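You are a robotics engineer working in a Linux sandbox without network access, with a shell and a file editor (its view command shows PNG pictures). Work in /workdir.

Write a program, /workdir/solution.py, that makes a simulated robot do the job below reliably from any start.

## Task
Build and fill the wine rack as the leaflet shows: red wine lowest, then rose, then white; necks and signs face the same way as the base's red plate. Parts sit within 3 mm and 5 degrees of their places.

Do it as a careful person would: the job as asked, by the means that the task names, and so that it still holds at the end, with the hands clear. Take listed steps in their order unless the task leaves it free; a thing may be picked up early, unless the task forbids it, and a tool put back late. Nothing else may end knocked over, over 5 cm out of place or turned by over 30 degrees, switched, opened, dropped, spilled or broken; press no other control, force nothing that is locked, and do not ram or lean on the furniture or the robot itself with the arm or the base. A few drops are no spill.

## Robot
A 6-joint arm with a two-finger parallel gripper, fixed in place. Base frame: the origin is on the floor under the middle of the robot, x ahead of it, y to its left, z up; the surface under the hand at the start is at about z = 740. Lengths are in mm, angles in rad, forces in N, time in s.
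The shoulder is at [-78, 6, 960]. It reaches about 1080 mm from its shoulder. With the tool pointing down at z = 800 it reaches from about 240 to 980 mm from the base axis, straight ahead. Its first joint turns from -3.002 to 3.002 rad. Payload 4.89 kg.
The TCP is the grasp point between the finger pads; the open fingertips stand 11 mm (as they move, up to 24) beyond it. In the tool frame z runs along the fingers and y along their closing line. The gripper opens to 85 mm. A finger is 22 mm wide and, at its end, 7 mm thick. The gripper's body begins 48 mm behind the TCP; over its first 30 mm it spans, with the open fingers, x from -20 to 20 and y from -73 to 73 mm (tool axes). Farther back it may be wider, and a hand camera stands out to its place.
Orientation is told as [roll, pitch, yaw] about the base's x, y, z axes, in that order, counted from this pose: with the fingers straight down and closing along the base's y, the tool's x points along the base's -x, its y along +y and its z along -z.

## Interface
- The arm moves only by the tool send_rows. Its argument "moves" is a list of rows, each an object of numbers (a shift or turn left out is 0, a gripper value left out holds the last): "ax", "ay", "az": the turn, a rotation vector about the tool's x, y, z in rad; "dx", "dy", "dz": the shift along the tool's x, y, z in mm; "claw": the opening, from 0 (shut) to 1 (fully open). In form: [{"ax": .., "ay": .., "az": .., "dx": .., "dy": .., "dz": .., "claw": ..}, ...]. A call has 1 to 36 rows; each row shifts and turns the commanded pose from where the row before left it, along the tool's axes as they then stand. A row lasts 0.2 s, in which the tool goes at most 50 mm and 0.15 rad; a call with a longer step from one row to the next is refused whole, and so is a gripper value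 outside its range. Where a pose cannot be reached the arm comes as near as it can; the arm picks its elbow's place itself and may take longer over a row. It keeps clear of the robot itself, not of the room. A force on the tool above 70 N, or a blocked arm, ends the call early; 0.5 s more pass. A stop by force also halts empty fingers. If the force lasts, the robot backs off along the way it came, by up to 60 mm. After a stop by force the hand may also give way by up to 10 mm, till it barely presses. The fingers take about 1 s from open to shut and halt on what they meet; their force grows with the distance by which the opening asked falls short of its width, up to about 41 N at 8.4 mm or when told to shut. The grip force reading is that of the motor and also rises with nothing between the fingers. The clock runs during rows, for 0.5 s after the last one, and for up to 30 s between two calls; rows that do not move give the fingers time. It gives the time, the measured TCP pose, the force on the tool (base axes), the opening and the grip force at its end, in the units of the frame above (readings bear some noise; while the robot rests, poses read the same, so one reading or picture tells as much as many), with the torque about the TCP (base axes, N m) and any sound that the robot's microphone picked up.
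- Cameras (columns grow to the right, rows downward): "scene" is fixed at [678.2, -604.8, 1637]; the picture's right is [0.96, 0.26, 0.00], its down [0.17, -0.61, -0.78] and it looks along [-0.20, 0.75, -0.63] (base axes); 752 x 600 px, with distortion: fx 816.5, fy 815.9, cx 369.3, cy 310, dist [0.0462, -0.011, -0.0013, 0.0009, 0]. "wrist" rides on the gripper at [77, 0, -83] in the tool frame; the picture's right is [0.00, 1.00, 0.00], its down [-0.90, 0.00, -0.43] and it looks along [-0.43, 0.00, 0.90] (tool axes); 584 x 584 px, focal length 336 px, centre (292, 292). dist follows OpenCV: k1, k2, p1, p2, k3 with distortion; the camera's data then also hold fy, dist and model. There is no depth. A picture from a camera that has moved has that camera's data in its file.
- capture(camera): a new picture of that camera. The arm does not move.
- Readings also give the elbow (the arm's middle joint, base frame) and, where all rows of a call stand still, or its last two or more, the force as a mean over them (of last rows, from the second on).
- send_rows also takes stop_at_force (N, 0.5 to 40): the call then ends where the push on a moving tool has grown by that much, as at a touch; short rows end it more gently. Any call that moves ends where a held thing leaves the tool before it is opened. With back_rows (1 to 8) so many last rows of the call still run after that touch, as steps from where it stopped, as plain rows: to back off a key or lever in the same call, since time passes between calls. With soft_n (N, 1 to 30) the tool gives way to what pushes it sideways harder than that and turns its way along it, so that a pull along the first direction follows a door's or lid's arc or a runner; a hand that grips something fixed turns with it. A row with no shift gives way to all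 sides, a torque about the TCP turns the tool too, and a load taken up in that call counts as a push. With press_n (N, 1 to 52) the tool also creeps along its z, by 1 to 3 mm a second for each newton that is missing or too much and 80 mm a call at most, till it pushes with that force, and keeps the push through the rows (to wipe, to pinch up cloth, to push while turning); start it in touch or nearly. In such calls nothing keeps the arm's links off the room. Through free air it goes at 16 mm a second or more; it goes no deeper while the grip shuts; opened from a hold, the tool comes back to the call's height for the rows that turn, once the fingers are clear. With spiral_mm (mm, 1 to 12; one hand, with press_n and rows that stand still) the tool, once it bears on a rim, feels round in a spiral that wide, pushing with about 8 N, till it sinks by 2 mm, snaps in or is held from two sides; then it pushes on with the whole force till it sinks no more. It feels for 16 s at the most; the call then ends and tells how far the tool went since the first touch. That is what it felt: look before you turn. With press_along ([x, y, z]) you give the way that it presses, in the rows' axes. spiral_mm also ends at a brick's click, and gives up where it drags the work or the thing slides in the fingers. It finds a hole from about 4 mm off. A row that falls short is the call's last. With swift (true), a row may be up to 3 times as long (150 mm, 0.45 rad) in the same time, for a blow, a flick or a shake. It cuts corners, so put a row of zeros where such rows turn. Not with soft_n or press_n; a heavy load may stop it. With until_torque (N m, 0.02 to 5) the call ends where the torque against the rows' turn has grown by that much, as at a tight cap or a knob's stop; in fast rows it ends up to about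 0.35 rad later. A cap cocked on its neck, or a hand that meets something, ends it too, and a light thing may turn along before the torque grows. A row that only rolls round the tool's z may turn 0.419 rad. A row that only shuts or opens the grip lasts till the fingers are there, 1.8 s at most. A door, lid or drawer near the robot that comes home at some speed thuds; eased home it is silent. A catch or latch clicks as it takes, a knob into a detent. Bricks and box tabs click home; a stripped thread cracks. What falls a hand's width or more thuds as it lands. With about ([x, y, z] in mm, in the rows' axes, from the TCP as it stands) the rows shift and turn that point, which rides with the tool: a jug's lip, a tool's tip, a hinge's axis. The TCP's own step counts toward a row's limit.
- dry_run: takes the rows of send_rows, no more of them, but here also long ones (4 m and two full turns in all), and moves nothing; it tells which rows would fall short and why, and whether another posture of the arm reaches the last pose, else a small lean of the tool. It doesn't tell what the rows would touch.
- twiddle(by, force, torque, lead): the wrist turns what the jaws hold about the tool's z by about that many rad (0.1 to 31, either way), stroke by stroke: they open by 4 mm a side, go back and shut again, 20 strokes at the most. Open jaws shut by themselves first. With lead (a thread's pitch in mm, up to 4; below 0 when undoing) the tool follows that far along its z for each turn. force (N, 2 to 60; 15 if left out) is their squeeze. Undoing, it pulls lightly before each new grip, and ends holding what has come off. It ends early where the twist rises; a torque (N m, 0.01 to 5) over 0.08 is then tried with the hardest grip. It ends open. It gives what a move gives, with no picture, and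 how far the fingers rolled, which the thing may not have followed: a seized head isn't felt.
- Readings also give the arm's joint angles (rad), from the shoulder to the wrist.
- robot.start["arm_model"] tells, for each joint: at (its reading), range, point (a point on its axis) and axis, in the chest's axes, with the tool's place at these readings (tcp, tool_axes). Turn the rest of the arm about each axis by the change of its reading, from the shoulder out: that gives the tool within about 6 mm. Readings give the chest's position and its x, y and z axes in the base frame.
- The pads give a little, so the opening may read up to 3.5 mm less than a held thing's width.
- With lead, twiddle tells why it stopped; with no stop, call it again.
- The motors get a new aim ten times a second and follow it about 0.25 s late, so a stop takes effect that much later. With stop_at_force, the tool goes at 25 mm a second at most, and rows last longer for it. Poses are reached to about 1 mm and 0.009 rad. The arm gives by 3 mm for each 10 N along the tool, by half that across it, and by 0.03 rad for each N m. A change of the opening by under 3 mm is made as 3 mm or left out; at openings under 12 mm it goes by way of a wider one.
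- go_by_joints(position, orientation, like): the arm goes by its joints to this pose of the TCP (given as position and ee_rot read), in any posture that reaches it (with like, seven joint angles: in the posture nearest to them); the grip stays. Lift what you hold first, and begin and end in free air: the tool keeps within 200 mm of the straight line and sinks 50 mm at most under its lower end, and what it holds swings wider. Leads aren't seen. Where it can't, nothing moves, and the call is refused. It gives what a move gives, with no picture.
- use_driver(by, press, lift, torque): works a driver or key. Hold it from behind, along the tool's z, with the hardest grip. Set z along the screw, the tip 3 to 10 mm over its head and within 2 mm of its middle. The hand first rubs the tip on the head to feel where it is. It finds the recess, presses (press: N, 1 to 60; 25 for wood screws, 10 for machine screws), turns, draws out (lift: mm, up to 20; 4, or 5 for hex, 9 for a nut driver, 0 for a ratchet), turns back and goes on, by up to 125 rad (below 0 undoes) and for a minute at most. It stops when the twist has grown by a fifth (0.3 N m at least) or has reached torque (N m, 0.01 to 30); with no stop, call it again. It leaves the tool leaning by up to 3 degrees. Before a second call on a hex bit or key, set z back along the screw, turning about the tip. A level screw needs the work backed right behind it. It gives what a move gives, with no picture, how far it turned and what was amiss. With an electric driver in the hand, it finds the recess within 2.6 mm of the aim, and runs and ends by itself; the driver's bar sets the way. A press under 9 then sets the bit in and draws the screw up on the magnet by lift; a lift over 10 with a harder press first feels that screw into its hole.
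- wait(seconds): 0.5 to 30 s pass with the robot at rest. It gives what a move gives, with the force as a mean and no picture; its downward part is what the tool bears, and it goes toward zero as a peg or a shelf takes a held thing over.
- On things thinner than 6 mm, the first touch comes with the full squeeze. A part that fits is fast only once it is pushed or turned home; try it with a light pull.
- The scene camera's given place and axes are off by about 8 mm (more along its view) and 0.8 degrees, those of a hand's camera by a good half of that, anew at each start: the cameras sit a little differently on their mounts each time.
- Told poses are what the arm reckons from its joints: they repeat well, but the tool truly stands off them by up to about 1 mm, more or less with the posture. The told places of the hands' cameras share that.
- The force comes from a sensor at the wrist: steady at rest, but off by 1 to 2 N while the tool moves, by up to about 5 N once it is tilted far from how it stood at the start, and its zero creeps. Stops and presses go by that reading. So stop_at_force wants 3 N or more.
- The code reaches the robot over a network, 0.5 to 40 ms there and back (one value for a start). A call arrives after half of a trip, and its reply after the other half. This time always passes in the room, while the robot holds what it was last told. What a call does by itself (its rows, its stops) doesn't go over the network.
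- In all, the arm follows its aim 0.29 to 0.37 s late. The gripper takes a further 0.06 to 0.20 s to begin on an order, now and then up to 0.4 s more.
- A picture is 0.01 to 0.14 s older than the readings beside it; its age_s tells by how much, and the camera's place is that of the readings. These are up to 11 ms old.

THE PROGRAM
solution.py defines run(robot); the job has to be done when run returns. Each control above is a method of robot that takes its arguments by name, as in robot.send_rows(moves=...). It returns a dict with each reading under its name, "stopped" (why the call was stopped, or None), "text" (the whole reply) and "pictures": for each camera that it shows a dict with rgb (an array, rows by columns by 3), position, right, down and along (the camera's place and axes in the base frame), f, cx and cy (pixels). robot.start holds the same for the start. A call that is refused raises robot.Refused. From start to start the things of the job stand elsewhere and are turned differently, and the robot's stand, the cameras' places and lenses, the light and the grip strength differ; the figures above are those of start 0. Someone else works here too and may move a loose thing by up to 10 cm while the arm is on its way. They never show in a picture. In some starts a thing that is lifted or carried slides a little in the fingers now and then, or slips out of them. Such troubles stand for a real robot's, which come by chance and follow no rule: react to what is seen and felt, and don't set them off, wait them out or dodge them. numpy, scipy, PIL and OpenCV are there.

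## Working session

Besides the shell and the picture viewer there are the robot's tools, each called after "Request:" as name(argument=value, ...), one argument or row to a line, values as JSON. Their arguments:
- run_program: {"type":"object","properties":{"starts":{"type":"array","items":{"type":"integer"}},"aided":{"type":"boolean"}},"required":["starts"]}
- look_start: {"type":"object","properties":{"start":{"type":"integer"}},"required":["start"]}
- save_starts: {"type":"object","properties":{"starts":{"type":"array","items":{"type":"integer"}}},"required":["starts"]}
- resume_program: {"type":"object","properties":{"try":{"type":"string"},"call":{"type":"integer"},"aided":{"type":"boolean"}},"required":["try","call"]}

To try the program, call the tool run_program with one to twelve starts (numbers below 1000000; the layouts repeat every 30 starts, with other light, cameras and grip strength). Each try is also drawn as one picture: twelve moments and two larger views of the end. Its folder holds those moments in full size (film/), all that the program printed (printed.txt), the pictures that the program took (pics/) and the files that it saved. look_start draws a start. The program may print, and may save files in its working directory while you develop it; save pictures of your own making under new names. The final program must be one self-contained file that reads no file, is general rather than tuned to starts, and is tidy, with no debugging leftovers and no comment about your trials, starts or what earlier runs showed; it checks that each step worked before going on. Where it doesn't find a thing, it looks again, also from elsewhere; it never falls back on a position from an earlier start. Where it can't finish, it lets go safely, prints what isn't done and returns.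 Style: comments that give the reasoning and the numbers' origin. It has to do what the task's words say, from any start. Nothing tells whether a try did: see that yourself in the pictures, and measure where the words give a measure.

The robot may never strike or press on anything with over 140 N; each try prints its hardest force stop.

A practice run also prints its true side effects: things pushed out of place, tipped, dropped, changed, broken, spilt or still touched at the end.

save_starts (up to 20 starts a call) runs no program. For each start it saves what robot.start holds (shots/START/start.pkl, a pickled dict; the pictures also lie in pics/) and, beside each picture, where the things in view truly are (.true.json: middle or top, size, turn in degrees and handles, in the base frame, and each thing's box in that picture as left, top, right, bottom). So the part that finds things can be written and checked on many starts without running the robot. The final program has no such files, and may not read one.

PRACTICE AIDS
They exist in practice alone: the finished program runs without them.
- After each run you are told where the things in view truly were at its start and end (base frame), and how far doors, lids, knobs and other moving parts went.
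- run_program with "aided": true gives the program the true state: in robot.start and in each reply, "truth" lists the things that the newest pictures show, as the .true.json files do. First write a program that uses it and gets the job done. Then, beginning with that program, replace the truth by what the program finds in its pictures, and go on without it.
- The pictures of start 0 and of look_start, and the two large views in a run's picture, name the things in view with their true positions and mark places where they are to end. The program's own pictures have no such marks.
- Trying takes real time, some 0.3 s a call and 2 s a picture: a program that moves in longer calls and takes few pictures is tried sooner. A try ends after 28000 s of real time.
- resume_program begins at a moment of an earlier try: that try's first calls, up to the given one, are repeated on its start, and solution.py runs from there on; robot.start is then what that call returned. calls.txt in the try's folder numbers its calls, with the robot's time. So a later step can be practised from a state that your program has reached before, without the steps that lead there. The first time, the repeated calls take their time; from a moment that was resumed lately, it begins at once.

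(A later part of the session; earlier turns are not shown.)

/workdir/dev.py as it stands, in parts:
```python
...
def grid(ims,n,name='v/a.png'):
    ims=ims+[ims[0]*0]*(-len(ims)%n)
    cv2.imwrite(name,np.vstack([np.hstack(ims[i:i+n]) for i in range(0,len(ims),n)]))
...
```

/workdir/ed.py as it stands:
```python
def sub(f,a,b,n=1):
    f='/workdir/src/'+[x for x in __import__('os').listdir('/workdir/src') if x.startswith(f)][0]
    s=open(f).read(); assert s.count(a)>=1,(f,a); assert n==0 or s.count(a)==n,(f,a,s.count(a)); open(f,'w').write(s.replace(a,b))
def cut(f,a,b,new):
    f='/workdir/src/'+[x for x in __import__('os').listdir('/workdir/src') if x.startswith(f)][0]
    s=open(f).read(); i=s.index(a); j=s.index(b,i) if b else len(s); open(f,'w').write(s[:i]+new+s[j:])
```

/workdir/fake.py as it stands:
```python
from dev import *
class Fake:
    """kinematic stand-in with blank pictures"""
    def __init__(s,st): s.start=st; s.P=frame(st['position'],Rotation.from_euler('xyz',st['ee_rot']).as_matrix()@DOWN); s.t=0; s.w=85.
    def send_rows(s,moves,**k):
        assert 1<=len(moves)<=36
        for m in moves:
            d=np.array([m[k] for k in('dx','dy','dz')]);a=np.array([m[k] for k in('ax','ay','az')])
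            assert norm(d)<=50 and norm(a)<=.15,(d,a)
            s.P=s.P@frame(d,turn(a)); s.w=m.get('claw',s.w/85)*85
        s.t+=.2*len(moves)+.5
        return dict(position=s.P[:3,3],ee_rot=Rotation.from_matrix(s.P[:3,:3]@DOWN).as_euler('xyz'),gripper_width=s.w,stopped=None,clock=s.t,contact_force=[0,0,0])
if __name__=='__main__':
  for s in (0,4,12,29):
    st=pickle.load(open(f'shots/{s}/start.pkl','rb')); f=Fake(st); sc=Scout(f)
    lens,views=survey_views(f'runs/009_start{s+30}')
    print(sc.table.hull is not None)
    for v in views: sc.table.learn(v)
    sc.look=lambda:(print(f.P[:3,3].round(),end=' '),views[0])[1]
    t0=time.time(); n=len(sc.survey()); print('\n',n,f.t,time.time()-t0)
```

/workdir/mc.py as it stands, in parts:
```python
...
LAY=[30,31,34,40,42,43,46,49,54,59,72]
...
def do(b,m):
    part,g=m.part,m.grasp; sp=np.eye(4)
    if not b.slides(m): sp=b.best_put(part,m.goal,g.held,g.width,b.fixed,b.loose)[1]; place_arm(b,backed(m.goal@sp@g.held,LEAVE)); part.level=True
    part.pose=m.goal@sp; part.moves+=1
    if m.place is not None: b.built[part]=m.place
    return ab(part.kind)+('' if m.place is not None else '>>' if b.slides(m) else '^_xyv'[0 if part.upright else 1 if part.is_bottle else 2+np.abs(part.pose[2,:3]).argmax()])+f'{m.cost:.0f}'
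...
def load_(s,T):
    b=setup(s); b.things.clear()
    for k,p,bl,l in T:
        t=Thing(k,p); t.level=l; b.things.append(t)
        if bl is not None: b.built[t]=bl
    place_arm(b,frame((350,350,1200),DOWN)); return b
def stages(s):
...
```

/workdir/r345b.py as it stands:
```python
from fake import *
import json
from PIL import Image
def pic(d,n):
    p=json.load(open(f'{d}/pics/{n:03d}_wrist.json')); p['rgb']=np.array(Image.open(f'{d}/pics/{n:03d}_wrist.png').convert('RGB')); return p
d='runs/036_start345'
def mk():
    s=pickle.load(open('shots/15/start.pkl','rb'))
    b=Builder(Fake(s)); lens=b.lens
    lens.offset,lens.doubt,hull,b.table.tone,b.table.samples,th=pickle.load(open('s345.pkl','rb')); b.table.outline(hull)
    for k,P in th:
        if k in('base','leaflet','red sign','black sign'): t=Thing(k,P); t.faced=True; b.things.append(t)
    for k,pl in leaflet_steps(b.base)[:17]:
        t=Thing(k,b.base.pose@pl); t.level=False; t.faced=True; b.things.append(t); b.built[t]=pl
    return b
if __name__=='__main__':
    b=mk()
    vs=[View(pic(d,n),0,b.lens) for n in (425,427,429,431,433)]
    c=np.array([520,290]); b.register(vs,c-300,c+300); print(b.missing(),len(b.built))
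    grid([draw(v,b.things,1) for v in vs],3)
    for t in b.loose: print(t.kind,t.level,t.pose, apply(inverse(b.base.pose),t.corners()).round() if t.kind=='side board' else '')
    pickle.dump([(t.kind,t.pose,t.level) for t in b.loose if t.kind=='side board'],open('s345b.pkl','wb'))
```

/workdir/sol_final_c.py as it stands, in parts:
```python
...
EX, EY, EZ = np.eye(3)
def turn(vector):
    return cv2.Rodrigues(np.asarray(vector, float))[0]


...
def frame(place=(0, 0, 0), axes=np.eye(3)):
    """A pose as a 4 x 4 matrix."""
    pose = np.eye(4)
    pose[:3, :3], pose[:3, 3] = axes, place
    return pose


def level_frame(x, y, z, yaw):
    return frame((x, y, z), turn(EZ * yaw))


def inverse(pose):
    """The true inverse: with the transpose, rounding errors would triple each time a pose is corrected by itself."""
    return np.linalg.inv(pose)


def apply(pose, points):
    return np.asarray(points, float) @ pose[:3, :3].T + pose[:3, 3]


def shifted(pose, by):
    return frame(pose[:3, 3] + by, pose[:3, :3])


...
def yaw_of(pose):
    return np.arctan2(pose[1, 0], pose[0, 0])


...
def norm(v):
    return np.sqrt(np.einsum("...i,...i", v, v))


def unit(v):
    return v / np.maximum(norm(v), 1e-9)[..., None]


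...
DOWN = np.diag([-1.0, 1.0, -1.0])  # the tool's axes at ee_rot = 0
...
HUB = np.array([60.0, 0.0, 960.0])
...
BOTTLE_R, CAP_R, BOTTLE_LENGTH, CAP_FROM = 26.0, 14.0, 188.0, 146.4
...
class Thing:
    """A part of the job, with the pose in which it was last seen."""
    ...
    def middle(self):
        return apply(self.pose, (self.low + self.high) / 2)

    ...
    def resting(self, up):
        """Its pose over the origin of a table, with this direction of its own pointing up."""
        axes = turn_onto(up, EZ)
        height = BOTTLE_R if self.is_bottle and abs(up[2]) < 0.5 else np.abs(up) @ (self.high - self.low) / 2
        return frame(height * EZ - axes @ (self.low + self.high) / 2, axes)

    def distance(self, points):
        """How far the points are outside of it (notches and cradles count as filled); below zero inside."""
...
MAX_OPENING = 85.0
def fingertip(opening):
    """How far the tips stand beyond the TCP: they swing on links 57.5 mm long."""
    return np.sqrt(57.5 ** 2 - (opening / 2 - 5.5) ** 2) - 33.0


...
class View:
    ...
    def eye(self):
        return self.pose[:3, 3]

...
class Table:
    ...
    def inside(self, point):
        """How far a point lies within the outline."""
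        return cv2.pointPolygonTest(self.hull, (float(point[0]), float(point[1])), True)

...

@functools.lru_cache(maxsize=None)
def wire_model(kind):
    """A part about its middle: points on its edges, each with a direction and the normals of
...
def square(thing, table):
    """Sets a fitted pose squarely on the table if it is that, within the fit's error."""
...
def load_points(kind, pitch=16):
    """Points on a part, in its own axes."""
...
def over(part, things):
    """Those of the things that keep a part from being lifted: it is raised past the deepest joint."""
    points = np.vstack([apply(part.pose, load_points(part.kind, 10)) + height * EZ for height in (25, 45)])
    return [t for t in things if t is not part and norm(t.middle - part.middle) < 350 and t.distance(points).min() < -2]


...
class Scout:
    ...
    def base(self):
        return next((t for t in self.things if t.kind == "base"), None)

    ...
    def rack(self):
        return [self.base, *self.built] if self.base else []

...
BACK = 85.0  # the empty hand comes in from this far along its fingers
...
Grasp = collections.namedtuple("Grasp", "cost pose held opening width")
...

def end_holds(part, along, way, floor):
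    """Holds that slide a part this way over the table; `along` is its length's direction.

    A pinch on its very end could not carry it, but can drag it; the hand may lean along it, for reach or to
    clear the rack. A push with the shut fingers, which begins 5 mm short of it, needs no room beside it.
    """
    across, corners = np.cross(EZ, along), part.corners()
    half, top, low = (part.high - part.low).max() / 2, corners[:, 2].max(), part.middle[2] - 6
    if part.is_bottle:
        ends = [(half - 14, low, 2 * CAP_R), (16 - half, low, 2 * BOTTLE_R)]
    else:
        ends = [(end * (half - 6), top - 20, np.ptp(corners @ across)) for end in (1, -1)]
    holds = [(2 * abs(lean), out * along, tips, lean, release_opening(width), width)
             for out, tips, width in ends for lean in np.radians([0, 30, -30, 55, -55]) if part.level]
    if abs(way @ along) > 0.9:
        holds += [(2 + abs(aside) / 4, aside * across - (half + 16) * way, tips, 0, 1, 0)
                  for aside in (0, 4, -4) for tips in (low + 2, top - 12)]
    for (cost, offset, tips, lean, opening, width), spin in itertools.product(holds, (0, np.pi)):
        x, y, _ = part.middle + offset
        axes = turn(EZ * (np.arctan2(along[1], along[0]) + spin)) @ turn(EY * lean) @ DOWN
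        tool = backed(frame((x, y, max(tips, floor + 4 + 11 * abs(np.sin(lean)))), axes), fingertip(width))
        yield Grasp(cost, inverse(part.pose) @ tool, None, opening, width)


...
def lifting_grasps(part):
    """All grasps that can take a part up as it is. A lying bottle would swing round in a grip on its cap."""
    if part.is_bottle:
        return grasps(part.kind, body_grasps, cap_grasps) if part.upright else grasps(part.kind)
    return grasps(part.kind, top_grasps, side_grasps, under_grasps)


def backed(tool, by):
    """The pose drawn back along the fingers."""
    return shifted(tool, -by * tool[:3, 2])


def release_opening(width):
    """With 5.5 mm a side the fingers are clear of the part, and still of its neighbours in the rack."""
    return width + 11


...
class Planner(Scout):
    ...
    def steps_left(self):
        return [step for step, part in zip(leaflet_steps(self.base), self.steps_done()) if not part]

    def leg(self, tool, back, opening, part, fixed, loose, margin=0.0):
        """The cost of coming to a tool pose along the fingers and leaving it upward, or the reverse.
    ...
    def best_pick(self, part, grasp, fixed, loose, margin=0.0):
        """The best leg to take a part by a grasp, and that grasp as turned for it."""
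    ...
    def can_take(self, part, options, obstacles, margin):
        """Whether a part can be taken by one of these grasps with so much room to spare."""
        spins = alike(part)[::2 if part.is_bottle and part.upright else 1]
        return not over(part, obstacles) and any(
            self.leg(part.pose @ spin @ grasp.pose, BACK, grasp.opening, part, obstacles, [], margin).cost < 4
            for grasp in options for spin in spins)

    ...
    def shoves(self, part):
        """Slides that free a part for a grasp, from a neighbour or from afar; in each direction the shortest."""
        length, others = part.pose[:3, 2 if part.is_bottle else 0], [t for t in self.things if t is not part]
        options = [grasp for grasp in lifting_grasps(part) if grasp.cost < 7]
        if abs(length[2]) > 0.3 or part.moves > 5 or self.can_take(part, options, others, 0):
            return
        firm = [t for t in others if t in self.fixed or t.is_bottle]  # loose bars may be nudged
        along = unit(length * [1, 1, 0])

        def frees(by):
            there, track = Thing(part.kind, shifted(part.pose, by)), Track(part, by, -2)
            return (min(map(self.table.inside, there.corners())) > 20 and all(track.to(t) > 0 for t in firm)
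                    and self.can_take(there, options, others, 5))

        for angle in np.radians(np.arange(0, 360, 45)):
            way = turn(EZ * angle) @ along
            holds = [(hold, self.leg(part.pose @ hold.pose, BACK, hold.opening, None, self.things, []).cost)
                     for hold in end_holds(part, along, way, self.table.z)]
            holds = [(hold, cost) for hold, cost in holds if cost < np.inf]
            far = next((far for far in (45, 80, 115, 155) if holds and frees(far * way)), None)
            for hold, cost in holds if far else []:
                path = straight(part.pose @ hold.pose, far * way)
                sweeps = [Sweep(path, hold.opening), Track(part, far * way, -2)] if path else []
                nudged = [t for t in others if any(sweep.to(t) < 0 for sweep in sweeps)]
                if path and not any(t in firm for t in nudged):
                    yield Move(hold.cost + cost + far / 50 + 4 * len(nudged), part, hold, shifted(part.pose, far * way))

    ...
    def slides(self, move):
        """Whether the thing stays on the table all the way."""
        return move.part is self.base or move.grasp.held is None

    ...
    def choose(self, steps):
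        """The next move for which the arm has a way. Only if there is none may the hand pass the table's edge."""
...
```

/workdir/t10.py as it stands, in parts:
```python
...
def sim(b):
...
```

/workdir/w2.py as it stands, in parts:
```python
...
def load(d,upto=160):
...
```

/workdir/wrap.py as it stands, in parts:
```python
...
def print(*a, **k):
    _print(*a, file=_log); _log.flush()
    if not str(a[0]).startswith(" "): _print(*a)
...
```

View /workdir/v/a.png

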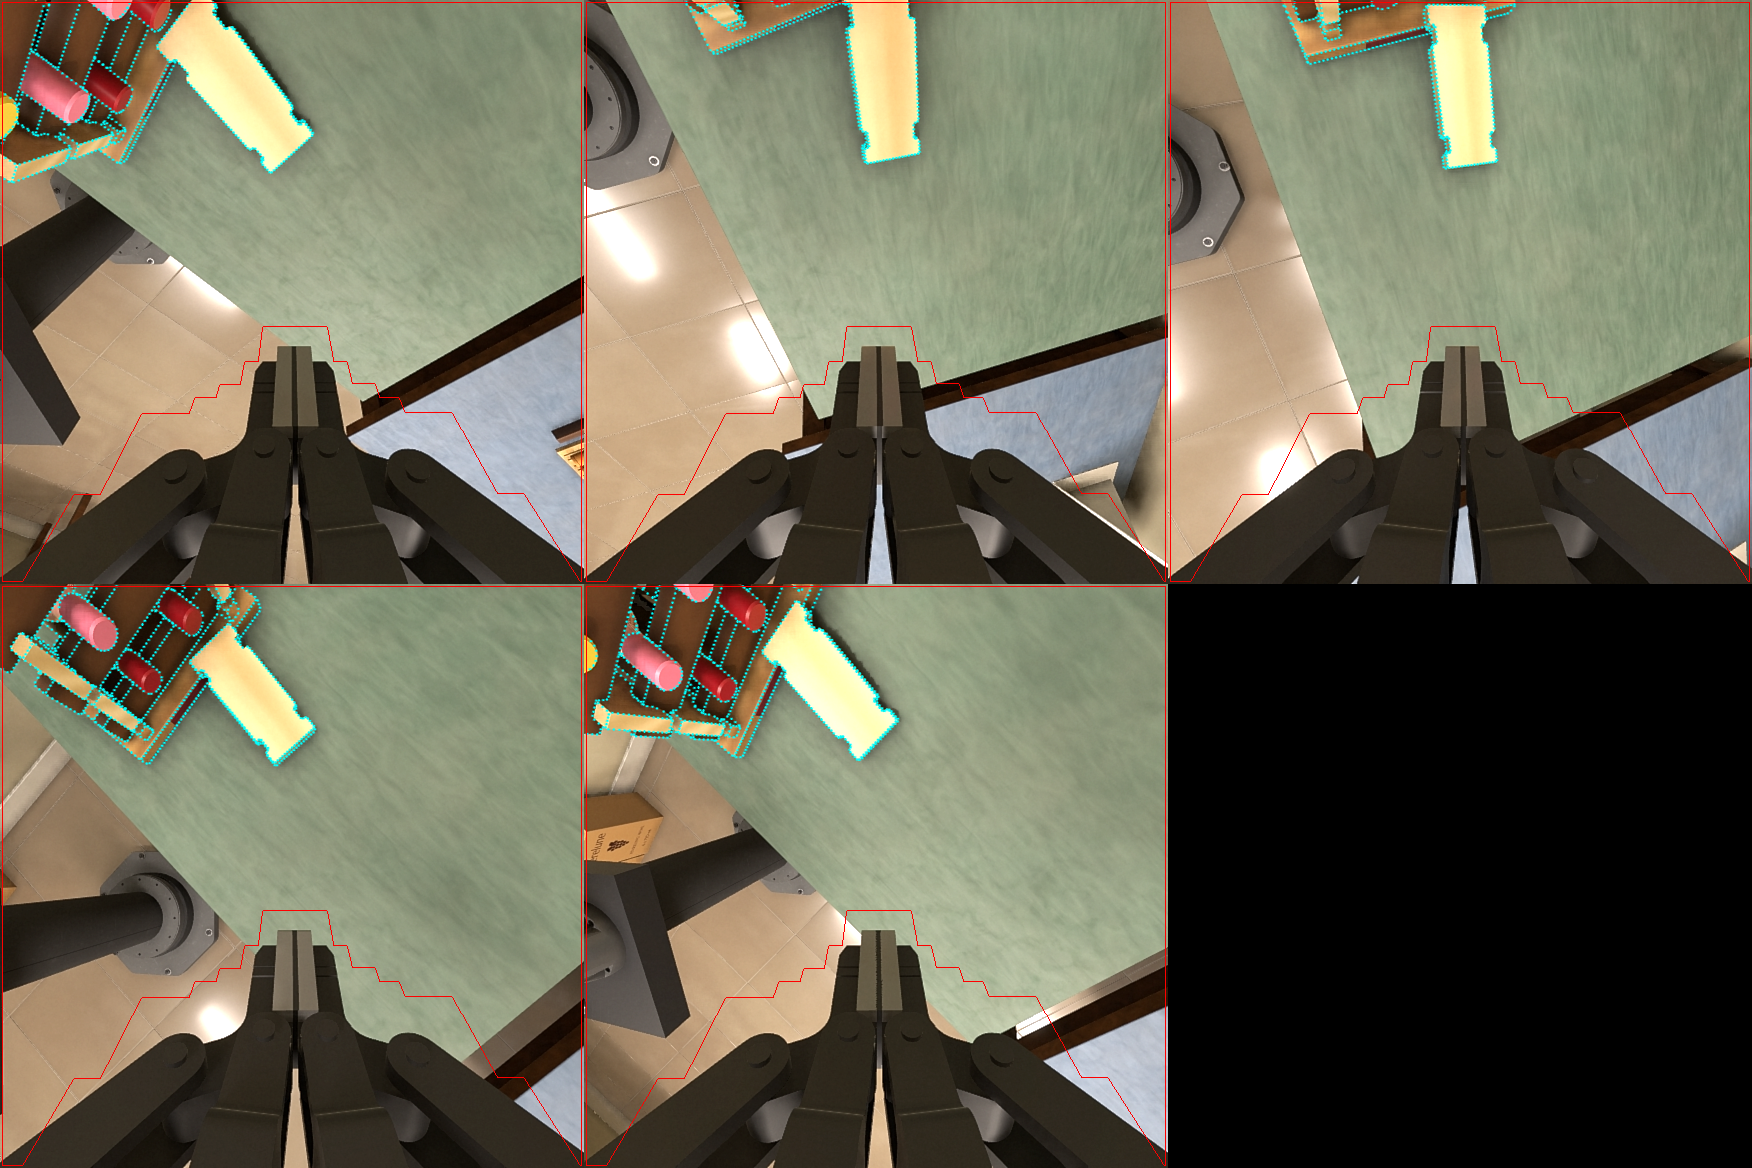

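```bash
cd /workdir && cat > r345c.py <<'E'
from r345b import *
import t10
def mk2():
    b=mk()
    for k,P,l in pickle.load(open('s345b.pkl','rb')):
        t=Thing(k,P); t.level=l; t.faced=True; b.things.append(t)
    return b,t
if __name__=='__main__':
    b,t=mk2()
    print('under',[x.kind for x in over(t,b.fixed)])
    t0=time.time(); m=b.choose(b.steps_left()); print(time.time()-t0,m.cost, m.goal, m.grasp)
    print(t10.sim(b))
E
python r345c.py | tail -30; grep -n "def over" -A22 src/*.py | cut -d- -f3- | head -60; cat t10.py | head -50; cat mc.py
```

```text
under ['red wine']
12.05326533317566 inf None None
sbFAILL bs2 rs4 12s/12
src/30_view.py:63:    def over_palm(self):
        """The picture with all of it free down to the palm: a held bottle lies before the fingers."""
        view = copy.copy(self)
        view.free = np.pad(np.ones(np.subtract(self.free.shape, 4), np.uint8), 2)
        view.free[int(self.pixels(apply(self.tool, (20, 0, -52)))[1]):] = 0
        return view

    def mask(self, points):
        """Takes the convex body with these corners out of the free pixels."""
        local = apply(inverse(self.pose), points)
        pixels = local[:, :2] / np.maximum(local[:, 2:], 5) * self.f + self.centre
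        cv2.fillConvexPoly(self.free, cv2.convexHull(pixels.round().astype(np.int32)), 0)

    def pixels(self, points):
        local = apply(inverse(self.pose), points)
        ahead = local[..., 2:] > 10
        return np.where(ahead, local[..., :2] / np.maximum(local[..., 2:], 10) * self.f + self.centre, -1e4)

    def rays(self, pixels):
        flat = (np.asarray(pixels, float) - self.centre) / self.f
        return np.concatenate([flat, np.ones(flat.shape[:-1] + (1,))], -1) @ self.pose[:3, :3].T

    def on_plane(self, pixels, z):

src/50_find.py:199:def overlap(a, b):
    """Whether more of one thing lies inside another than a fit's error explains."""
    core = apply(a.pose, a.low + (a.high - a.low) * np.array(
        list(itertools.product(np.linspace(0.05, 0.95, 19), (0.2, 0.5, 0.8), (0.1, 0.4)))))
    return (b.distance(core) < -1).mean() > 0.08


def needed_support(thing):
    """Midway between the shares of edges that show at a right and at a wrong pose; glass and the base show fewer."""
    return 0.46 if thing.is_bottle or thing.kind == "base" else 0.57


def find(table, views, wanted, known, low, high, lens=None):
    """Finds upright things of the wanted kinds (a count for each) between two corners of the table."""
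    fine, coarse = Plan(table, views, low, high), Plan(table, views, low, high, 4.0)
    tries = bottle_guesses(fine, known) if set(wanted) & set(WINES) else []
    for kind in [kind for kind in wanted if kind not in WINES]:
        if kind == "leaflet":
            tries += leaflet_guesses(coarse)
        else:
            tries += bar_guesses(coarse if kind == "base" else fine, kind)
    tries = [thing for score, thing in sorted(tries, key=lambda guess: -guess[0])
             if score > 0.2 and thing.kind in wanted and table.inside(thing.middle) > 0]

src/70_space.py:33:def over(part, things):
    """Those of the things that keep a part from being lifted: it is raised past the deepest joint."""
    points = np.vstack([apply(part.pose, load_points(part.kind, 10)) + height * EZ for height in (25, 45)])
    return [t for t in things if t is not part and norm(t.middle - part.middle) < 350 and t.distance(points).min() < -2]


CIRCLE = np.array([(np.cos(angle), np.sin(angle)) for angle in np.radians(np.arange(0, 360, 36))])
LONG_LINKS = 27  # the first balls, up to the forearm's end: the hand itself can run into these


def arm_balls(q):
    """The tool's pose, and balls (centre, radius) that cover the links.
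from fake import *
def setup(s):
    st=pickle.load(open(f'shots/{s%30}/start.pkl','rb')); b=Planner(Fake(st))
    T,hull,off=pickle.load(open(f'lay/{s}.pkl','rb')); b.things+=[Thing(k,p) for k,p in T]; b.table.outline(hull)
    tb=[t for t in true_things(s) if t.kind=='base'][0]; b.base.pose=tb.pose
    return b
def ab(k): return ''.join(w[0] for w in k.split()) if k!='rose wine' else 'pw'
def sim(b):
    t0=time.time(); out=[]; here=shifted(b.arm.pose,[0,0,1160-b.arm.pose[2,3]]); n=0; worst=0; gone=[]
    while True:
        b.arm.reading=dict(position=here[:3,3],ee_rot=Rotation.from_matrix(here[:3,:3]@DOWN).as_euler('xyz'),gripper_width=30,text="")
        steps=b.steps_left()
        if not steps: break
        if not any(t.kind==steps[0][0] for t in b.loose): t=Thing(steps[0][0],b.base.pose@steps[0][1]); b.things.append(t); b.built[t]=steps[0][1]; out.append('-'); continue
        tag=''; t1=time.time()
        k=len(b.shunned); m=b.choose(steps); k=len(b.shunned)-k; tag=(f'!{k}' if k else '')+('L' if b.table.leeway else '')
        n+=1; worst=max(worst,time.time()-t1)
        if m.cost==np.inf or n>8:
            out.append(ab(steps[0][0])+'FAIL'+tag); part=[t for t in b.loose if t.kind==steps[0][0]][-1]; part.pose=b.base.pose@steps[0][1]; b.built[part]=steps[0][1]; n=0; continue
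        part,g=m.part,m.grasp
        if g.held is None: out.append(f'[{ab(part.kind)}>>{gap(part.pose,m.goal)[0]:.0f}]'); part.pose=m.goal; part.moves+=1; continue
        leg,sp=b.best_put(part,m.goal,g.held,g.width,b.fixed,b.loose)
        if part is b.base: sp=np.eye(4); tag+=f'({gap(part.pose,m.goal)[0]:.0f})'
        if g is None: part.pose=m.goal; part.level=True; out.append(f'[{ab(part.kind)}>{m.cost:.0f}]'); continue
        here=backed(m.goal@sp@g.held,LEAVE); part.pose=m.goal@sp; part.level=True; part.faced=True; part.moves+=1
        if m.place is not None: b.built[part]=m.place; n=0; out.append(f'{ab(part.kind)}{m.cost:.0f}{tag}')
        else: out.append(f'[{ab(part.kind)}{"" if part.upright else "_" if part.is_bottle else "xyv"[np.abs(part.pose[2,:3]).argmax()]}{m.cost:.0f}{tag}]')
    return ' '.join(out)+f' {time.time()-t0:.0f}s/{worst:.0f}'
if __name__=='__main__':
  for s in map(int,sys.argv[1:]):
    b=setup(s); print(s,round(norm(b.base.middle[:2]-HUB[:2])),sim(b),flush=True)
from t10 import *
import os
LAY=[30,31,34,40,42,43,46,49,54,59,72]
def place_arm(b,here): b.arm.reading=dict(position=here[:3,3],ee_rot=Rotation.from_matrix(here[:3,:3]@DOWN).as_euler('xyz'),gripper_width=30,text="")
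def do(b,m):
    part,g=m.part,m.grasp; sp=np.eye(4)
    if not b.slides(m): sp=b.best_put(part,m.goal,g.held,g.width,b.fixed,b.loose)[1]; place_arm(b,backed(m.goal@sp@g.held,LEAVE)); part.level=True
    part.pose=m.goal@sp; part.moves+=1
    if m.place is not None: b.built[part]=m.place
    return ab(part.kind)+('' if m.place is not None else '>>' if b.slides(m) else '^_xyv'[0 if part.upright else 1 if part.is_bottle else 2+np.abs(part.pose[2,:3]).argmax()])+f'{m.cost:.0f}'
def snap_(b): return [(t.kind,t.pose.copy(),b.built.get(t),t.level) for t in b.things]
def load_(s,T):
    b=setup(s); b.things.clear()
    for k,p,bl,l in T:
        t=Thing(k,p); t.level=l; b.things.append(t)
        if bl is not None: b.built[t]=bl
    place_arm(b,frame((350,350,1200),DOWN)); return b
def stages(s):
    f=f'lay/st{s}.pkl'
    if not os.path.exists(f):
        b=load_(s,snap_(setup(s))); out=[]
        while b.steps_left():
            st=b.steps_left()
            if not any(t.kind==st[0][0] for t in b.loose): t=Thing(st[0][0],b.base.pose@st[0][1]); b.things.append(t); b.built[t]=st[0][1]; continue
            m=b.choose(st)
            if not b.slides(m): out.append((snap_(b),b.things.index(m.part),m.goal))
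            do(b,m)
        pickle.dump(out,open(f,'wb'))
    return pickle.load(open(f,'rb'))
def case(seed):
    r=np.random.default_rng(seed); s=LAY[r.integers(len(LAY))]; S=stages(s); T,i,goal=S[r.integers(len(S))]
    b=load_(s,T); part=b.things[i]; others=[t for t in b.things if t is not part]; yaw0=yaw_of(part.pose); a=part.middle; g=Thing(part.kind,goal).middle
    pts=load_points(part.kind,8); room=lambda P:min(t.distance(apply(P,pts)).min() for t in others)
    for _ in range(3000):
        u=r.random()*(r.random()<.5); xy=(a+u*(g-a))[:2]+r.normal(0,35,2)
        up=[-EX,-EX,EZ][r.integers(3)] if part.is_bottle else [EZ,EZ,EY,-EY,EY,-EY,-EZ][r.integers(7)]
        P=level_frame(*xy,740,yaw0+r.normal(0,.12) if u==0 and not part.is_bottle else r.uniform(0,7))@part.resting(up)
        if room(P)>0.3 and b.table.inside(xy)>10: break
    else: return None
    if r.random()<.5:
        d=turn(EZ*r.uniform(0,7))@EX
        for _ in range(25):
            if room(shifted(P,2*d))>0.3 and b.table.inside((P[:3,3]+2*d))>15: P=shifted(P,2*d)
    part.pose=P; square(part,b.table); return s,b,part,room(P)
def run_case(seed):
    c=case(seed)
    if not c: return
    s,b,part,rm=c; t0=time.time(); out=[]; up=part.pose[2,:3].round(); n0=len(b.built); at=part.middle.round()
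    for _ in range(60):
        st=b.steps_left()
        if not st or part in b.built: break
        if not any(t.kind==st[0][0] for t in b.loose): t=Thing(st[0][0],b.base.pose@st[0][1]); b.things.append(t); b.built[t]=st[0][1]; continue
        m=b.choose(st)
        if m.cost==np.inf: out.append('FAIL'); break
        out.append(do(b,m))
    else: out.append('FAIL-LOOP')
    print(seed,s,n0,part.kind,up,at,round(rm),' '.join(out),f'{time.time()-t0:.0f}s',flush=True)
if __name__=='__main__':
    for seed in (range(*map(int,sys.argv[2:])) if sys.argv[1]=='r' else map(int,sys.argv[1:])): run_case(seed)
```

```bash
cd /workdir && [ -d src_v7 ] && diff -r src src_v7 && echo same; cat > mc2.py <<'E'
from mc import *
def lean_case(seed):
    """a bar dropped beside the rack: rests on the table and on the base / rack"""
    r=np.random.default_rng(seed)
    while True:
        s=LAY[r.integers(len(LAY))]; S=stages(s); T,i,goal=S[r.integers(len(S))]
        b=load_(s,T); part=b.things[i]
        if not part.is_bottle: break
    others=[t for t in b.things if t is not part]; pts=load_points(part.kind,6)
    near=lambda P:[t for t in others if norm(t.middle-P[:3,3])<350]
    def room(P,things=None):
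        q=apply(P,pts); return min(t.distance(q).min() for t in things or near(P))
    half=(part.high-part.low)/2; C=frame(-(part.low+part.high)/2)
    for _ in range(4000):
        ang=r.uniform(0,2*np.pi); xy=b.base.middle[:2]+r.uniform(110,230)*np.array([np.cos(ang),np.sin(ang)])
        yaw=r.uniform(0,2*np.pi); mode=r.choice(3,p=[.55,.3,.15])
        flat=turn(EZ*yaw)
        def pose(a):
            R=flat@(turn(EY*a)@turn(EX*np.pi/2) if mode!=1 else turn(EX*(np.pi/2-a)))
            P=frame((*xy,800),R)@C; return shifted(P,(740-apply(P,pts)[:,2].min())*EZ)
        if b.table.inside(xy)<60: continue
        if mode==2:
            a=r.uniform(.5,1.2); P=pose(a)
            if not 0<room(P,b.rack)<1.5 or room(pose(a-.03),b.rack)>0: continue
        else:
            if room(pose(0),[b.base])>-3: continue
            a=next((a for a in np.arange(.02,.75,.01) if room(pose(a),[b.base])>0),None)
            if a is None: continue
            P=pose(a)
        if room(P)>-.3 and min(map(b.table.inside,apply(P,pts[::20])))>0: break
    else: return None
    part.pose=P; part.level=False; square(part,b.table); return s,b,part,(mode,round(np.degrees(a)))
def run2(seed):
    c=lean_case(seed)
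    if not c: return
    s,b,part,tag=c; t0=time.time(); out=[]; n0=len(b.built); at=apply(inverse(b.base.pose),part.middle).round(); ov=len(over(part,b.fixed))
    for _ in range(60):
        st=b.steps_left()
        if not st or part in b.built: break
        if not any(t.kind==st[0][0] for t in b.loose): t=Thing(st[0][0],b.base.pose@st[0][1]); b.things.append(t); b.built[t]=st[0][1]; continue
        m=b.choose(st)
        if m.cost==np.inf: out.append('FAIL'); break
        out.append(do(b,m))
        if b.slides(m) and m.part is not b.base and not m.part.level:
            p=m.part; up=p.pose[2,:3]; k=np.abs(up).argmax(); k=1 if k!=1 and abs(up[1])>.3 else k
            rest=p.resting(np.eye(3)[k]*np.sign(up[k])); L=level_frame(*p.middle[:2],740,yaw_of(p.pose@inverse(rest)))@rest
            if min(t.distance(apply(L,load_points(p.kind,6))).min() for t in b.things if t is not p)>0: p.pose=L; p.level=True
    else: out.append('FAIL-LOOP')
    print(seed,s,n0,part.kind,tag,at,'over',ov,' '.join(out),f'{time.time()-t0:.0f}s',flush=True)
if __name__=='__main__':
    for seed in (range(*map(int,sys.argv[2:])) if sys.argv[1]=='r' else map(int,sys.argv[1:])): run2(seed)
E
nproc; export OMP_NUM_THREADS=1 OPENBLAS_NUM_THREADS=1; N=$(nproc); for k in $(seq 0 $((N-1))); do timeout 550 python mc2.py r $k 120 $N > mc2_$k.txt 2>&1 & done; wait; cat mc2_*.txt | sort -n > mc2_old.out; rm mc2_*.txt; wc -l mc2_old.out; grep -c FAIL mc2_old.out; grep FAIL mc2_old.out
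```

```text
same
2
49 mc2_old.out
17
1 54 19 red sign (0, 6) [189. -90.  20.] over 0 FAIL 10s
2 59 4 side board (0, 7) [ -6. 154.  18.] over 1 FAIL 4s
6 43 6 oak rail (0, 5) [ 75. 174.  19.] over 1 FAIL 7s
14 31 16 side board (1, 22) [-51. 168.  20.] over 1 FAIL 12s
15 72 13 dark rail (1, 25) [ 72. 115.  16.] over 2 FAIL 4s
17 54 16 side board (0, 7) [-107.  155.   18.] over 1 sb6 FAIL 5s
19 40 18 black sign (0, 6) [-181.  -60.   21.] over 0 FAIL 20s
21 42 11 side board (1, 19) [-198.   82.   19.] over 0 FAIL 16s
23 30 13 dark rail (0, 6) [  42. -125.   21.] over 1 FAIL 8s
25 59 0 red sign (0, 10) [134.  77.  28.] over 0 FAIL 8s
28 49 17 side board (0, 7) [ 11. 139.  18.] over 1 FAIL 4s
33 42 10 side board (0, 8) [-52. 155.  19.] over 1 FAIL 5s
40 46 16 side board (0, 10) [-151. -121.   22.] over 0 FAIL 29s
41 49 19 red sign (0, 39) [ -3. 188.  80.] over 1 FAIL 6s
43 43 13 dark rail (0, 5) [ 12. 201.  17.] over 1 FAIL 7s
46 43 17 side board (0, 9) [ -88. -142.   20.] over 1 FAIL 4s
47 30 19 red sign (0, 27) [ -6. 200.  61.] over 1 FAIL 4s
```

```bash
cd /workdir && python - <<'E'
from ed import *
cut('85','def end_holds(','@functools.lru_cache(maxsize=None)\ndef grasps','''def end_holds(part, length, way, floor):
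    """Holds that slide a part this way over the table; `length` is its own direction, which may slope.

    A pinch on its very end could not carry it, but can drag it; the hand may lean along it, for reach or to
    clear the rack. A push with the shut fingers, which begins 5 mm short of it, needs no room beside it.
    """
    along, corners = unit(length * [1, 1, 0]), part.corners() - part.middle
    across, half = np.cross(EZ, along), (part.high - part.low).max() / 2
    top = np.max(corners[:, 2] - corners @ length * length[2])  # over its middle line
    if part.is_bottle:
        ends = [(half - 14, -6, 2 * CAP_R), (16 - half, -6, 2 * BOTTLE_R)]
    else:
        ends = [(end * (half - 6), top - 20, np.ptp(corners @ across)) for end in (1, -1)]
    holds = [(2 * abs(lean), out * length + up * EZ, lean, release_opening(width), width)
             for out, up, width in ends for lean in np.radians([0, 30, -30, 55, -55])]
    if abs(way @ along) > 0.9:
        rear = -half * np.sign(way @ along) * length - 16 * way
        holds += [(2 + abs(aside) / 4, rear + aside * across + up * EZ, 0, 1, 0)
                  for aside in (0, 4, -4) for up in (-4, top - 12)]
    for (cost, offset, lean, opening, width), spin in itertools.product(holds, (0, np.pi)):
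        x, y, z = part.middle + offset
        axes = turn(EZ * (np.arctan2(along[1], along[0]) + spin)) @ turn(EY * lean) @ DOWN
        tool = backed(frame((x, y, max(z, floor + 4 + 11 * abs(np.sin(lean)))), axes), fingertip(width))
        if opening < MAX_OPENING:
            yield Grasp(cost, inverse(part.pose) @ tool, None, opening, width)


''')
sub('85','if abs(length[2]) > 0.3 or part.moves > 5','if abs(length[2]) > 0.9 or part.moves > 5')
sub('85','end_holds(part, along, way, self.table.z)]','end_holds(part, length, way, self.table.z)]')
E
export OMP_NUM_THREADS=1 OPENBLAS_NUM_THREADS=1; python r345c.py | tail -3;  F=($(grep FAIL mc2_old.out | cut -d' ' -f1)); python mc2.py ${F[@]:0:9} > m1.txt & python mc2.py ${F[@]:9} > m2.txt; wait; cat m1.txt m2.txt; grep -n "MAX_OPENING" src/*.py
```

```text
       [  0.002,   1.   ,  -0.017,  33.214],
       [  0.   ,   0.   ,   0.   ,   1.   ]]), held=None, opening=77.26495262057504, width=66.26495262057504)
[sb>>45] [sbx21] sb7 bs2 rs4 7s/3
1 54 19 red sign (0, 6) [189. -90.  20.] over 0 FAIL 12s
2 59 4 side board (0, 7) [ -6. 154.  18.] over 1 sb>>3 sb2 sb2 or2 dr3 pw3 pw4 sb2 sb3 or3 dr2 ww3 ww4 sb6 sbx20 sb5 9s
6 43 6 oak rail (0, 5) [ 75. 174.  19.] over 1 FAIL 9s
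14 31 16 side board (1, 22) [-51. 168.  20.] over 1 sb>>2 sb2 sbx20 sb6 7s
15 72 13 dark rail (1, 25) [ 72. 115.  16.] over 2 FAIL 14s
17 54 16 side board (0, 7) [-107.  155.   18.] over 1 sb6 sb>>3 sbx20 sb6 6s
19 40 18 black sign (0, 6) [-181.  -60.   21.] over 0 FAIL 21s
21 42 11 side board (1, 19) [-198.   82.   19.] over 0 sb>>9 sb2 or2 dr2 bs^3 ww9 sb2 sbx27 sb5 15s
23 30 13 dark rail (0, 6) [  42. -125.   21.] over 1 dr>>3 drx20 dr5 4s
25 59 0 red sign (0, 10) [134.  77.  28.] over 0 FAIL 9s
28 49 17 side board (0, 7) [ 11. 139.  18.] over 1 FAIL 7s
33 42 10 side board (0, 8) [-52. 155.  19.] over 1 FAIL 7s
40 46 16 side board (0, 10) [-151. -121.   22.] over 0 FAIL 32s
41 49 19 red sign (0, 39) [ -3. 188.  80.] over 1 rs>>3 FAIL 11s
43 43 13 dark rail (0, 5) [ 12. 201.  17.] over 1 FAIL 7s
46 43 17 side board (0, 9) [ -88. -142.   20.] over 1 sb>>3 sbx20 sb6 5s
47 30 19 red sign (0, 27) [ -6. 200.  61.] over 1 rs>>3 rsx20 rs4 8s
src/30_view.py:7:MAX_OPENING = 85.0
src/60_arm.py:50:        return float(np.clip(self.reading["gripper_width"], 0, MAX_OPENING))
src/60_arm.py:69:            rows[0]["claw"] = opening / MAX_OPENING
src/85_plan.py:140:        if opening < MAX_OPENING:
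```

```bash
cd /workdir && cat > mcv.py <<'E'
from mc2 import *
def plot(b,part,txt):
    im=np.full((420,420,3),255,'u1'); f=lambda p:np.int32(np.c_[40+(p[:,0]+150)*.33,400-(p[:,1]+50)*.33])
    cv2.polylines(im,[f(b.table.hull)],True,(0,150,0),1); cv2.circle(im,tuple(map(int,f(HUB[None])[0])),8,(0,0,0),-1)
    for t in b.things: cv2.polylines(im,[cv2.convexHull(f(t.corners()))],True,(0,0,255) if t is part else (200,100,0) if t in b.fixed else (120,120,120),2 if t is part else 1)
    cv2.putText(im,txt,(5,18),0,.5,(0,0,0),1); return im
if __name__=='__main__':
    ims=[]
    for seed in map(int,sys.argv[1:]):
        s,b,part,tag=lean_case(seed); ims.append(plot(b,part,f'{seed} {part.kind} {len(b.built)} {tag}'))
        b.table.leeway=0
        length=part.pose[:3,0]; along=unit(length*[1,1,0]); others=[t for t in b.things if t is not part]; options=[g for g in lifting_grasps(part) if g.cost<7]
        H=[(h,b.leg(part.pose@h.pose,BACK,h.opening,None,b.things,[]).cost) for h in end_holds(part,length,along,740)]
        print(seed,'holds',len(H),sum(c<np.inf for h,c in H),'take',b.can_take(part,options,others,0), 'self', sum(b.leg(part.pose@h.pose,BACK,h.opening,None,[part],[]).cost<np.inf for h,c in H),'fixed',sum(b.leg(part.pose@h.pose,BACK,h.opening,None,b.fixed+[part],[]).cost<np.inf for h,c in H))
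    grid(ims,4)
E
python mcv.py 1 6 15 19 25 28 33 40 41 43
```

```text
1 holds 32 0 take False self 17 fixed 0
6 holds 32 0 take False self 21 fixed 2
15 holds 32 4 take False self 24 fixed 4
19 holds 32 0 take False self 18 fixed 0
25 holds 32 0 take False self 4 fixed 0
28 holds 32 0 take False self 25 fixed 0
33 holds 32 0 take False self 19 fixed 0
40 holds 32 0 take False self 23 fixed 0
41 holds 32 1 take False self 5 fixed 1
43 holds 32 0 take False self 9 fixed 0
```

View /workdir/v/a.png

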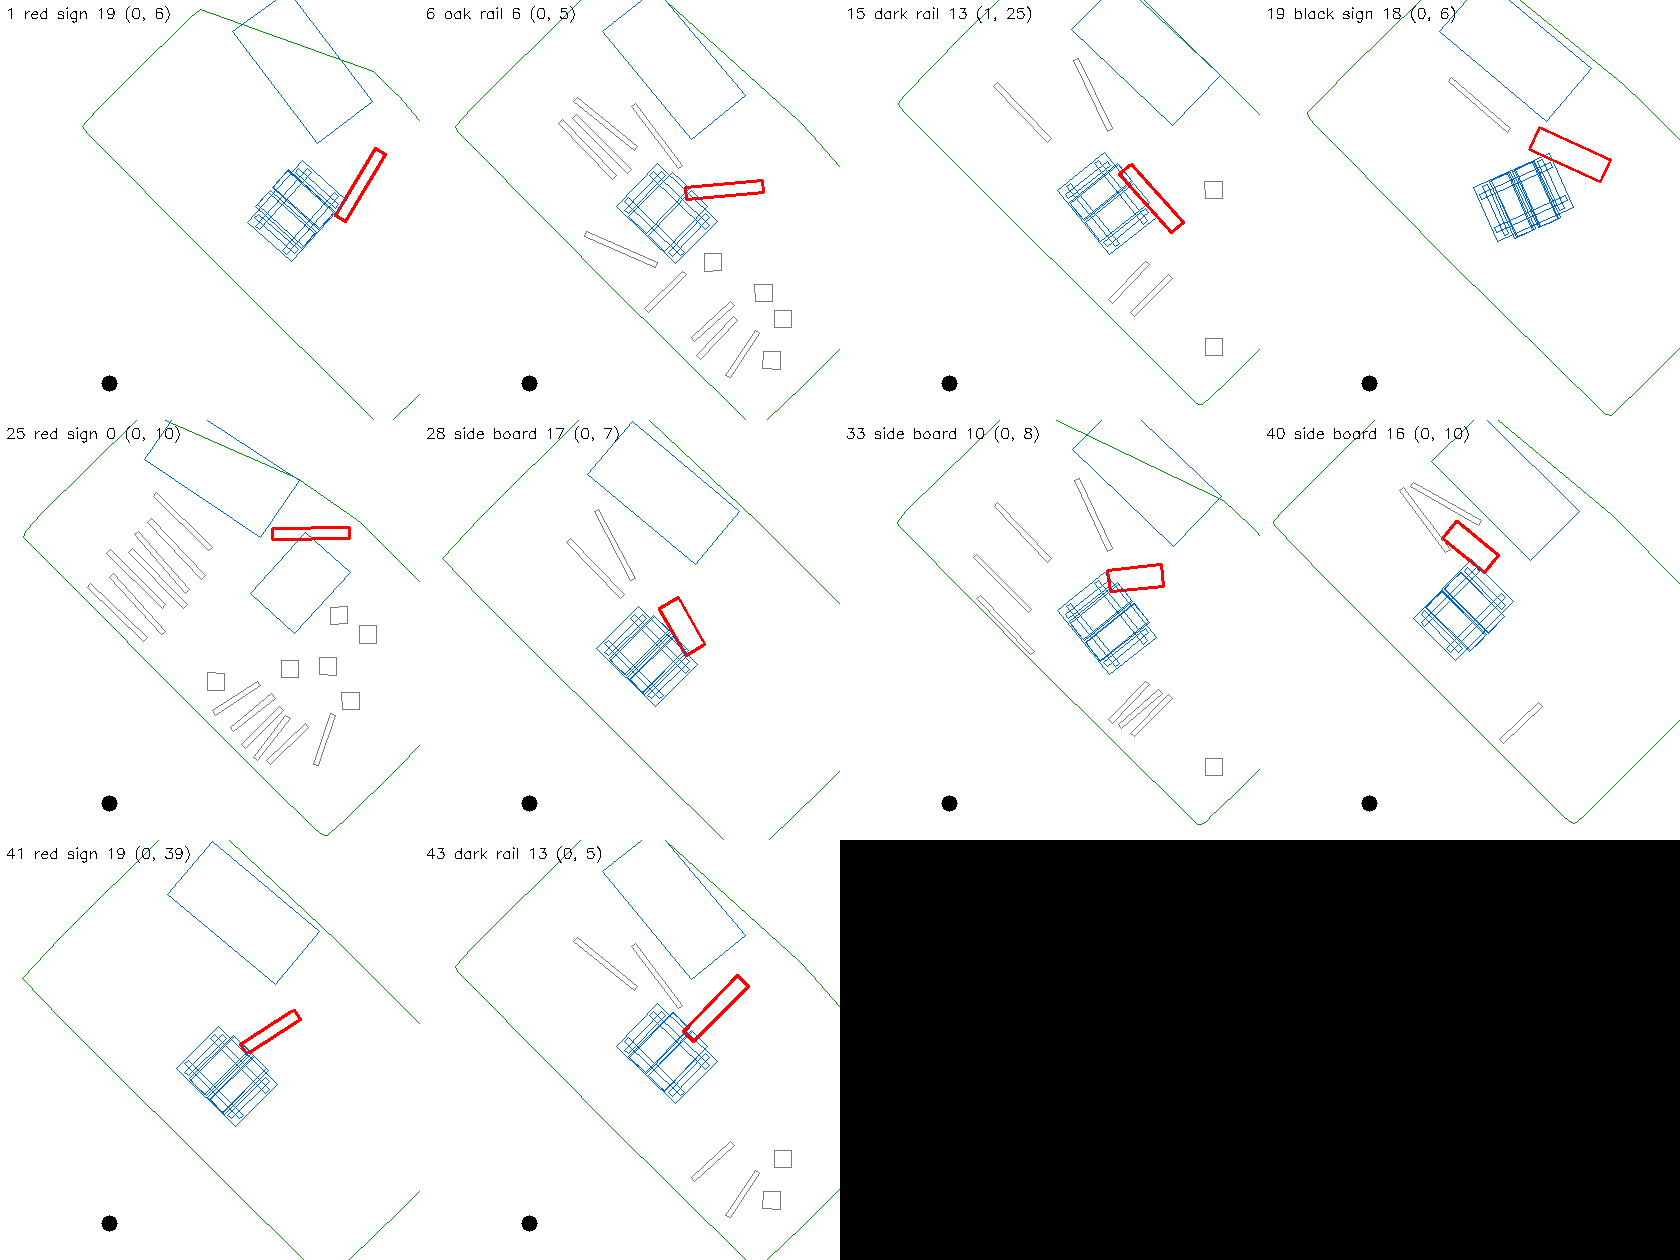

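```bash
cd /workdir && python - <<'E'
from ed import *
sub('85','''        along = unit(length * [1, 1, 0])

        def frees(by):''','''        along = unit(length * [1, 1, 0])
        # What lies under an overhang can be drawn out by a grasp that would otherwise lift it.
        picks = [self.best_pick(part, grasp, self.things, []) for grasp in options] if over(part, others) else []
        grips = [(grasp._replace(held=None), leg.cost) for leg, grasp in picks if grasp][:8]

        def frees(by):''')
sub('85','''holds = [(hold, cost) for hold, cost in holds if cost < np.inf]''','''holds = [(hold, cost) for hold, cost in holds if cost < np.inf] + grips''')
E
export OMP_NUM_THREADS=1 OPENBLAS_NUM_THREADS=1; python mc2.py 6 15 28  > m1.txt & python mc2.py 33 41 43 > m2.txt; wait; cat m1.txt m2.txt; sed -n 1,140p src/70_space.py
```

```text
6 43 6 oak rail (0, 5) [ 75. 174.  19.] over 1 or>>1 or2 dr3 pw9 pw_14 pw2 sb2 sb2 ory29 orx20 or5 27s
15 72 13 dark rail (1, 25) [ 72. 115.  16.] over 2 FAIL 18s
28 49 17 side board (0, 7) [ 11. 139.  18.] over 1 FAIL 14s
33 42 10 side board (0, 8) [-52. 155.  19.] over 1 FAIL 11s
41 49 19 red sign (0, 39) [ -3. 188.  80.] over 1 rs>>3 FAIL 17s
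43 43 13 dark rail (0, 5) [ 12. 201.  17.] over 1 dr>>3 dry29 drx20 dr5 14s
# ---------------------------------------------------------------- keeping clear

CAMERA_BOXES = [((60, -20, -124), (98, 20, -82)), ((35, -12, -128), (62, 12, -100))]  # with its bracket
# Least distances to other things: they grow with the doubt about each shape.
PAD_GAP, HAND_GAP, ARM_GAP, TRAVEL_GAP = 1.5, 4.0, 10.0, 20.0
EDGE_GAP = 118.0  # things are carried half a rail's length within the table's edge: the floor is out of reach


def box_points(low, high, pitch):
    """A grid that fills a box."""
    axes = [np.linspace(a, b, int(np.ceil((b - a) / pitch)) + 1) for a, b in zip(low, high)]
    return np.array(list(itertools.product(*axes)))


@functools.lru_cache(maxsize=None)
def hand_points(opening):
    """Points of the hand, closer together than a part is thick, and the gap that each needs."""
    points = np.vstack([box_points(low, high, 15) for low, high in [*hand_boxes(opening), *CAMERA_BOXES]])
    return points, np.where(points[:, 2] > fingertip(opening) - 39, PAD_GAP, HAND_GAP)


@functools.lru_cache(maxsize=None)
def load_points(kind, pitch=16):
    """Points on a part, in its own axes."""
    thing = Thing(kind, np.eye(4))
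    if not thing.is_bottle:
        return box_points(thing.low, thing.high, pitch)
    z, angle = np.meshgrid(np.linspace(0, BOTTLE_LENGTH, 12), np.linspace(0, 2 * np.pi, 8, endpoint=False))
    radius = np.interp(z, *BOTTLE_SIDE.T)
    return np.dstack([radius * np.cos(angle), radius * np.sin(angle), z]).reshape(-1, 3)


def over(part, things):
    """Those of the things that keep a part from being lifted: it is raised past the deepest joint."""
    points = np.vstack([apply(part.pose, load_points(part.kind, 10)) + height * EZ for height in (25, 45)])
    return [t for t in things if t is not part and norm(t.middle - part.middle) < 350 and t.distance(points).min() < -2]


CIRCLE = np.array([(np.cos(angle), np.sin(angle)) for angle in np.radians(np.arange(0, 360, 36))])
LONG_LINKS = 27  # the first balls, up to the forearm's end: the hand itself can run into these


def arm_balls(q):
    """The tool's pose, and balls (centre, radius) that cover the links.

    The sizes are from side views. The two long links take more room than they show: they touch things
    like cylinders round their joints' housings, of 86 and 58 mm radius, which end 60 mm beyond the joint.
    """
    tool, elbow, end, first, second = arm_points(q)
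    aside, ahead, axis = unit(first - end), unit(second - first), tool[:3, 2]
    links = [(HUB + 138 * aside, elbow + 138 * aside, 88, 12), (elbow - 20 * aside, elbow + 160 * aside, 64, 4),
             (elbow + 7 * aside, end + 7 * aside, 59, 12), (end - 25 * aside, first, 45, 6),
             (first - 25 * ahead, second, 45, 5), (second - 25 * axis, tool[:3, 3] - 112 * axis, 41, 7)]
    balls = [np.c_[np.linspace(a, b, count), np.full(count, radius)] for a, b, radius, count in links]
    for a, b, radius, _ in (links[0], links[2]):  # the cylinders' far rims
        along = unit(b - a)
        rim = b + 38 * along + (radius - 20) * CIRCLE @ np.array([aside, np.cross(along, aside)])
        balls.append(np.c_[rim, np.full(len(rim), 24)])
    return tool, np.vstack(balls)


def straight(pose, by, pitch=22.0):
    """Joint angles along a straight shift, or None where it is out of reach."""
    path = []
    for share in np.linspace(0, 1, int(norm(by) / pitch) + 2):
        q = joints_for(shifted(pose, share * by))
        if q is None or (path and np.abs(q - path[-1]).max() > 0.5):
            return None
        path.append(q)
    return path


class Sweep:
    """The room that hand, arm and load take along a path of joint angles.

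    `load` is a held thing with its pose in the tool frame. Distances are told
    beyond the gaps above, and only up to FAR.
    """
    FAR = 25.0

    def __init__(self, path, opening, load=None):
        tools, self.balls = map(np.array, zip(*map(arm_balls, path)))
        local, gaps = hand_points(round(opening))
        if load is not None:
            held = apply(load[1], load_points(load[0].kind))
            local, gaps = np.vstack([local, held]), np.r_[gaps, np.zeros(len(held))]
        self.hand = local @ tools[:, :3, :3].transpose(0, 2, 1) + tools[:, None, :3, 3]
        self.points = np.concatenate([self.hand, self.balls[..., :3]], 1).reshape(-1, 3)
        self.gaps = np.tile(np.r_[gaps, self.balls[0, :, 3] + ARM_GAP], len(path))
        self.lowest = self.points[:, 2] - self.gaps
        # By dry_run, the farther the arm turns to the left, the less its body lets it lean back.
        self.behind = min(UPPER_ARM * (q[1] + 0.5 - 0.26 * q[0]) for q in path)

    def to_robot(self):
        """Distance to the robot's body and the arm's own long links."""
        links = self.balls[:, None, :LONG_LINKS]
        return min(self.behind, (norm(self.hand[:, ::13, None] - links[..., :3]) - links[..., 3]).min() - ARM_GAP)

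    def to_walls(self, table):
        inward, offsets = table.fence
        return min(self.FAR, ((self.points[:, :2] @ inward.T - offsets).min(1) - self.gaps).min() + table.leeway)

    def to(self, thing):
        middle, size = thing.middle, (thing.high - thing.low) / 2
        near = self.lowest < middle[2] + np.abs(thing.pose[2, :3]) @ size + self.FAR
        points, gaps = self.points[near], self.gaps[near]
        near = norm(points - middle) - gaps < norm(size) + self.FAR
        return min(self.FAR, (thing.distance(points[near]) - gaps[near]).min()) if near.any() else self.FAR


class Space:
    """Ways for the arm past what stands on the table."""

    def __init__(self, table, things):
        self.table, self.things = table, things

    def room(self, path, opening, load=None, floor=0.0):
        """The least distance to anything; the hand and its load also keep `floor` above the table.

        The robot's own place is not in doubt, so it needs no further gap for travel.
        """
        sweep = Sweep(path, opening, load)
        lowest = min(sweep.lowest.min(), sweep.hand[..., 2].min() - floor) - self.table.z
        robot = sweep.to_robot()
        return min([lowest, sweep.to_walls(self.table), robot + TRAVEL_GAP * (robot > 0)]
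                   + [sweep.to(thing) for thing in self.things])

    def rise(self, pose, opening, load, height):
        """A step up by this height. Near the table's edge it takes a load inland too, as far as there is room."""
        middle = load and Thing(load[0].kind, pose @ load[1]).middle
        if load and self.table.inside(middle) < EDGE_GAP:
            inland = unit(np.array([self.table.inside(middle + 20 * way) - self.table.inside(middle - 20 * way)
                                    for way in (EX, EY, EZ)]))
            for step in [height * EZ + far * inland for far in (45, 30, 15)]:
                path = straight(pose, step, 10)
                if path and max(map(strain, path)) < np.inf and self.room(path[1:], opening, load) > 4:
                    return step
        return height * EZ

    def exits(self, pose, opening, load, floor):
```

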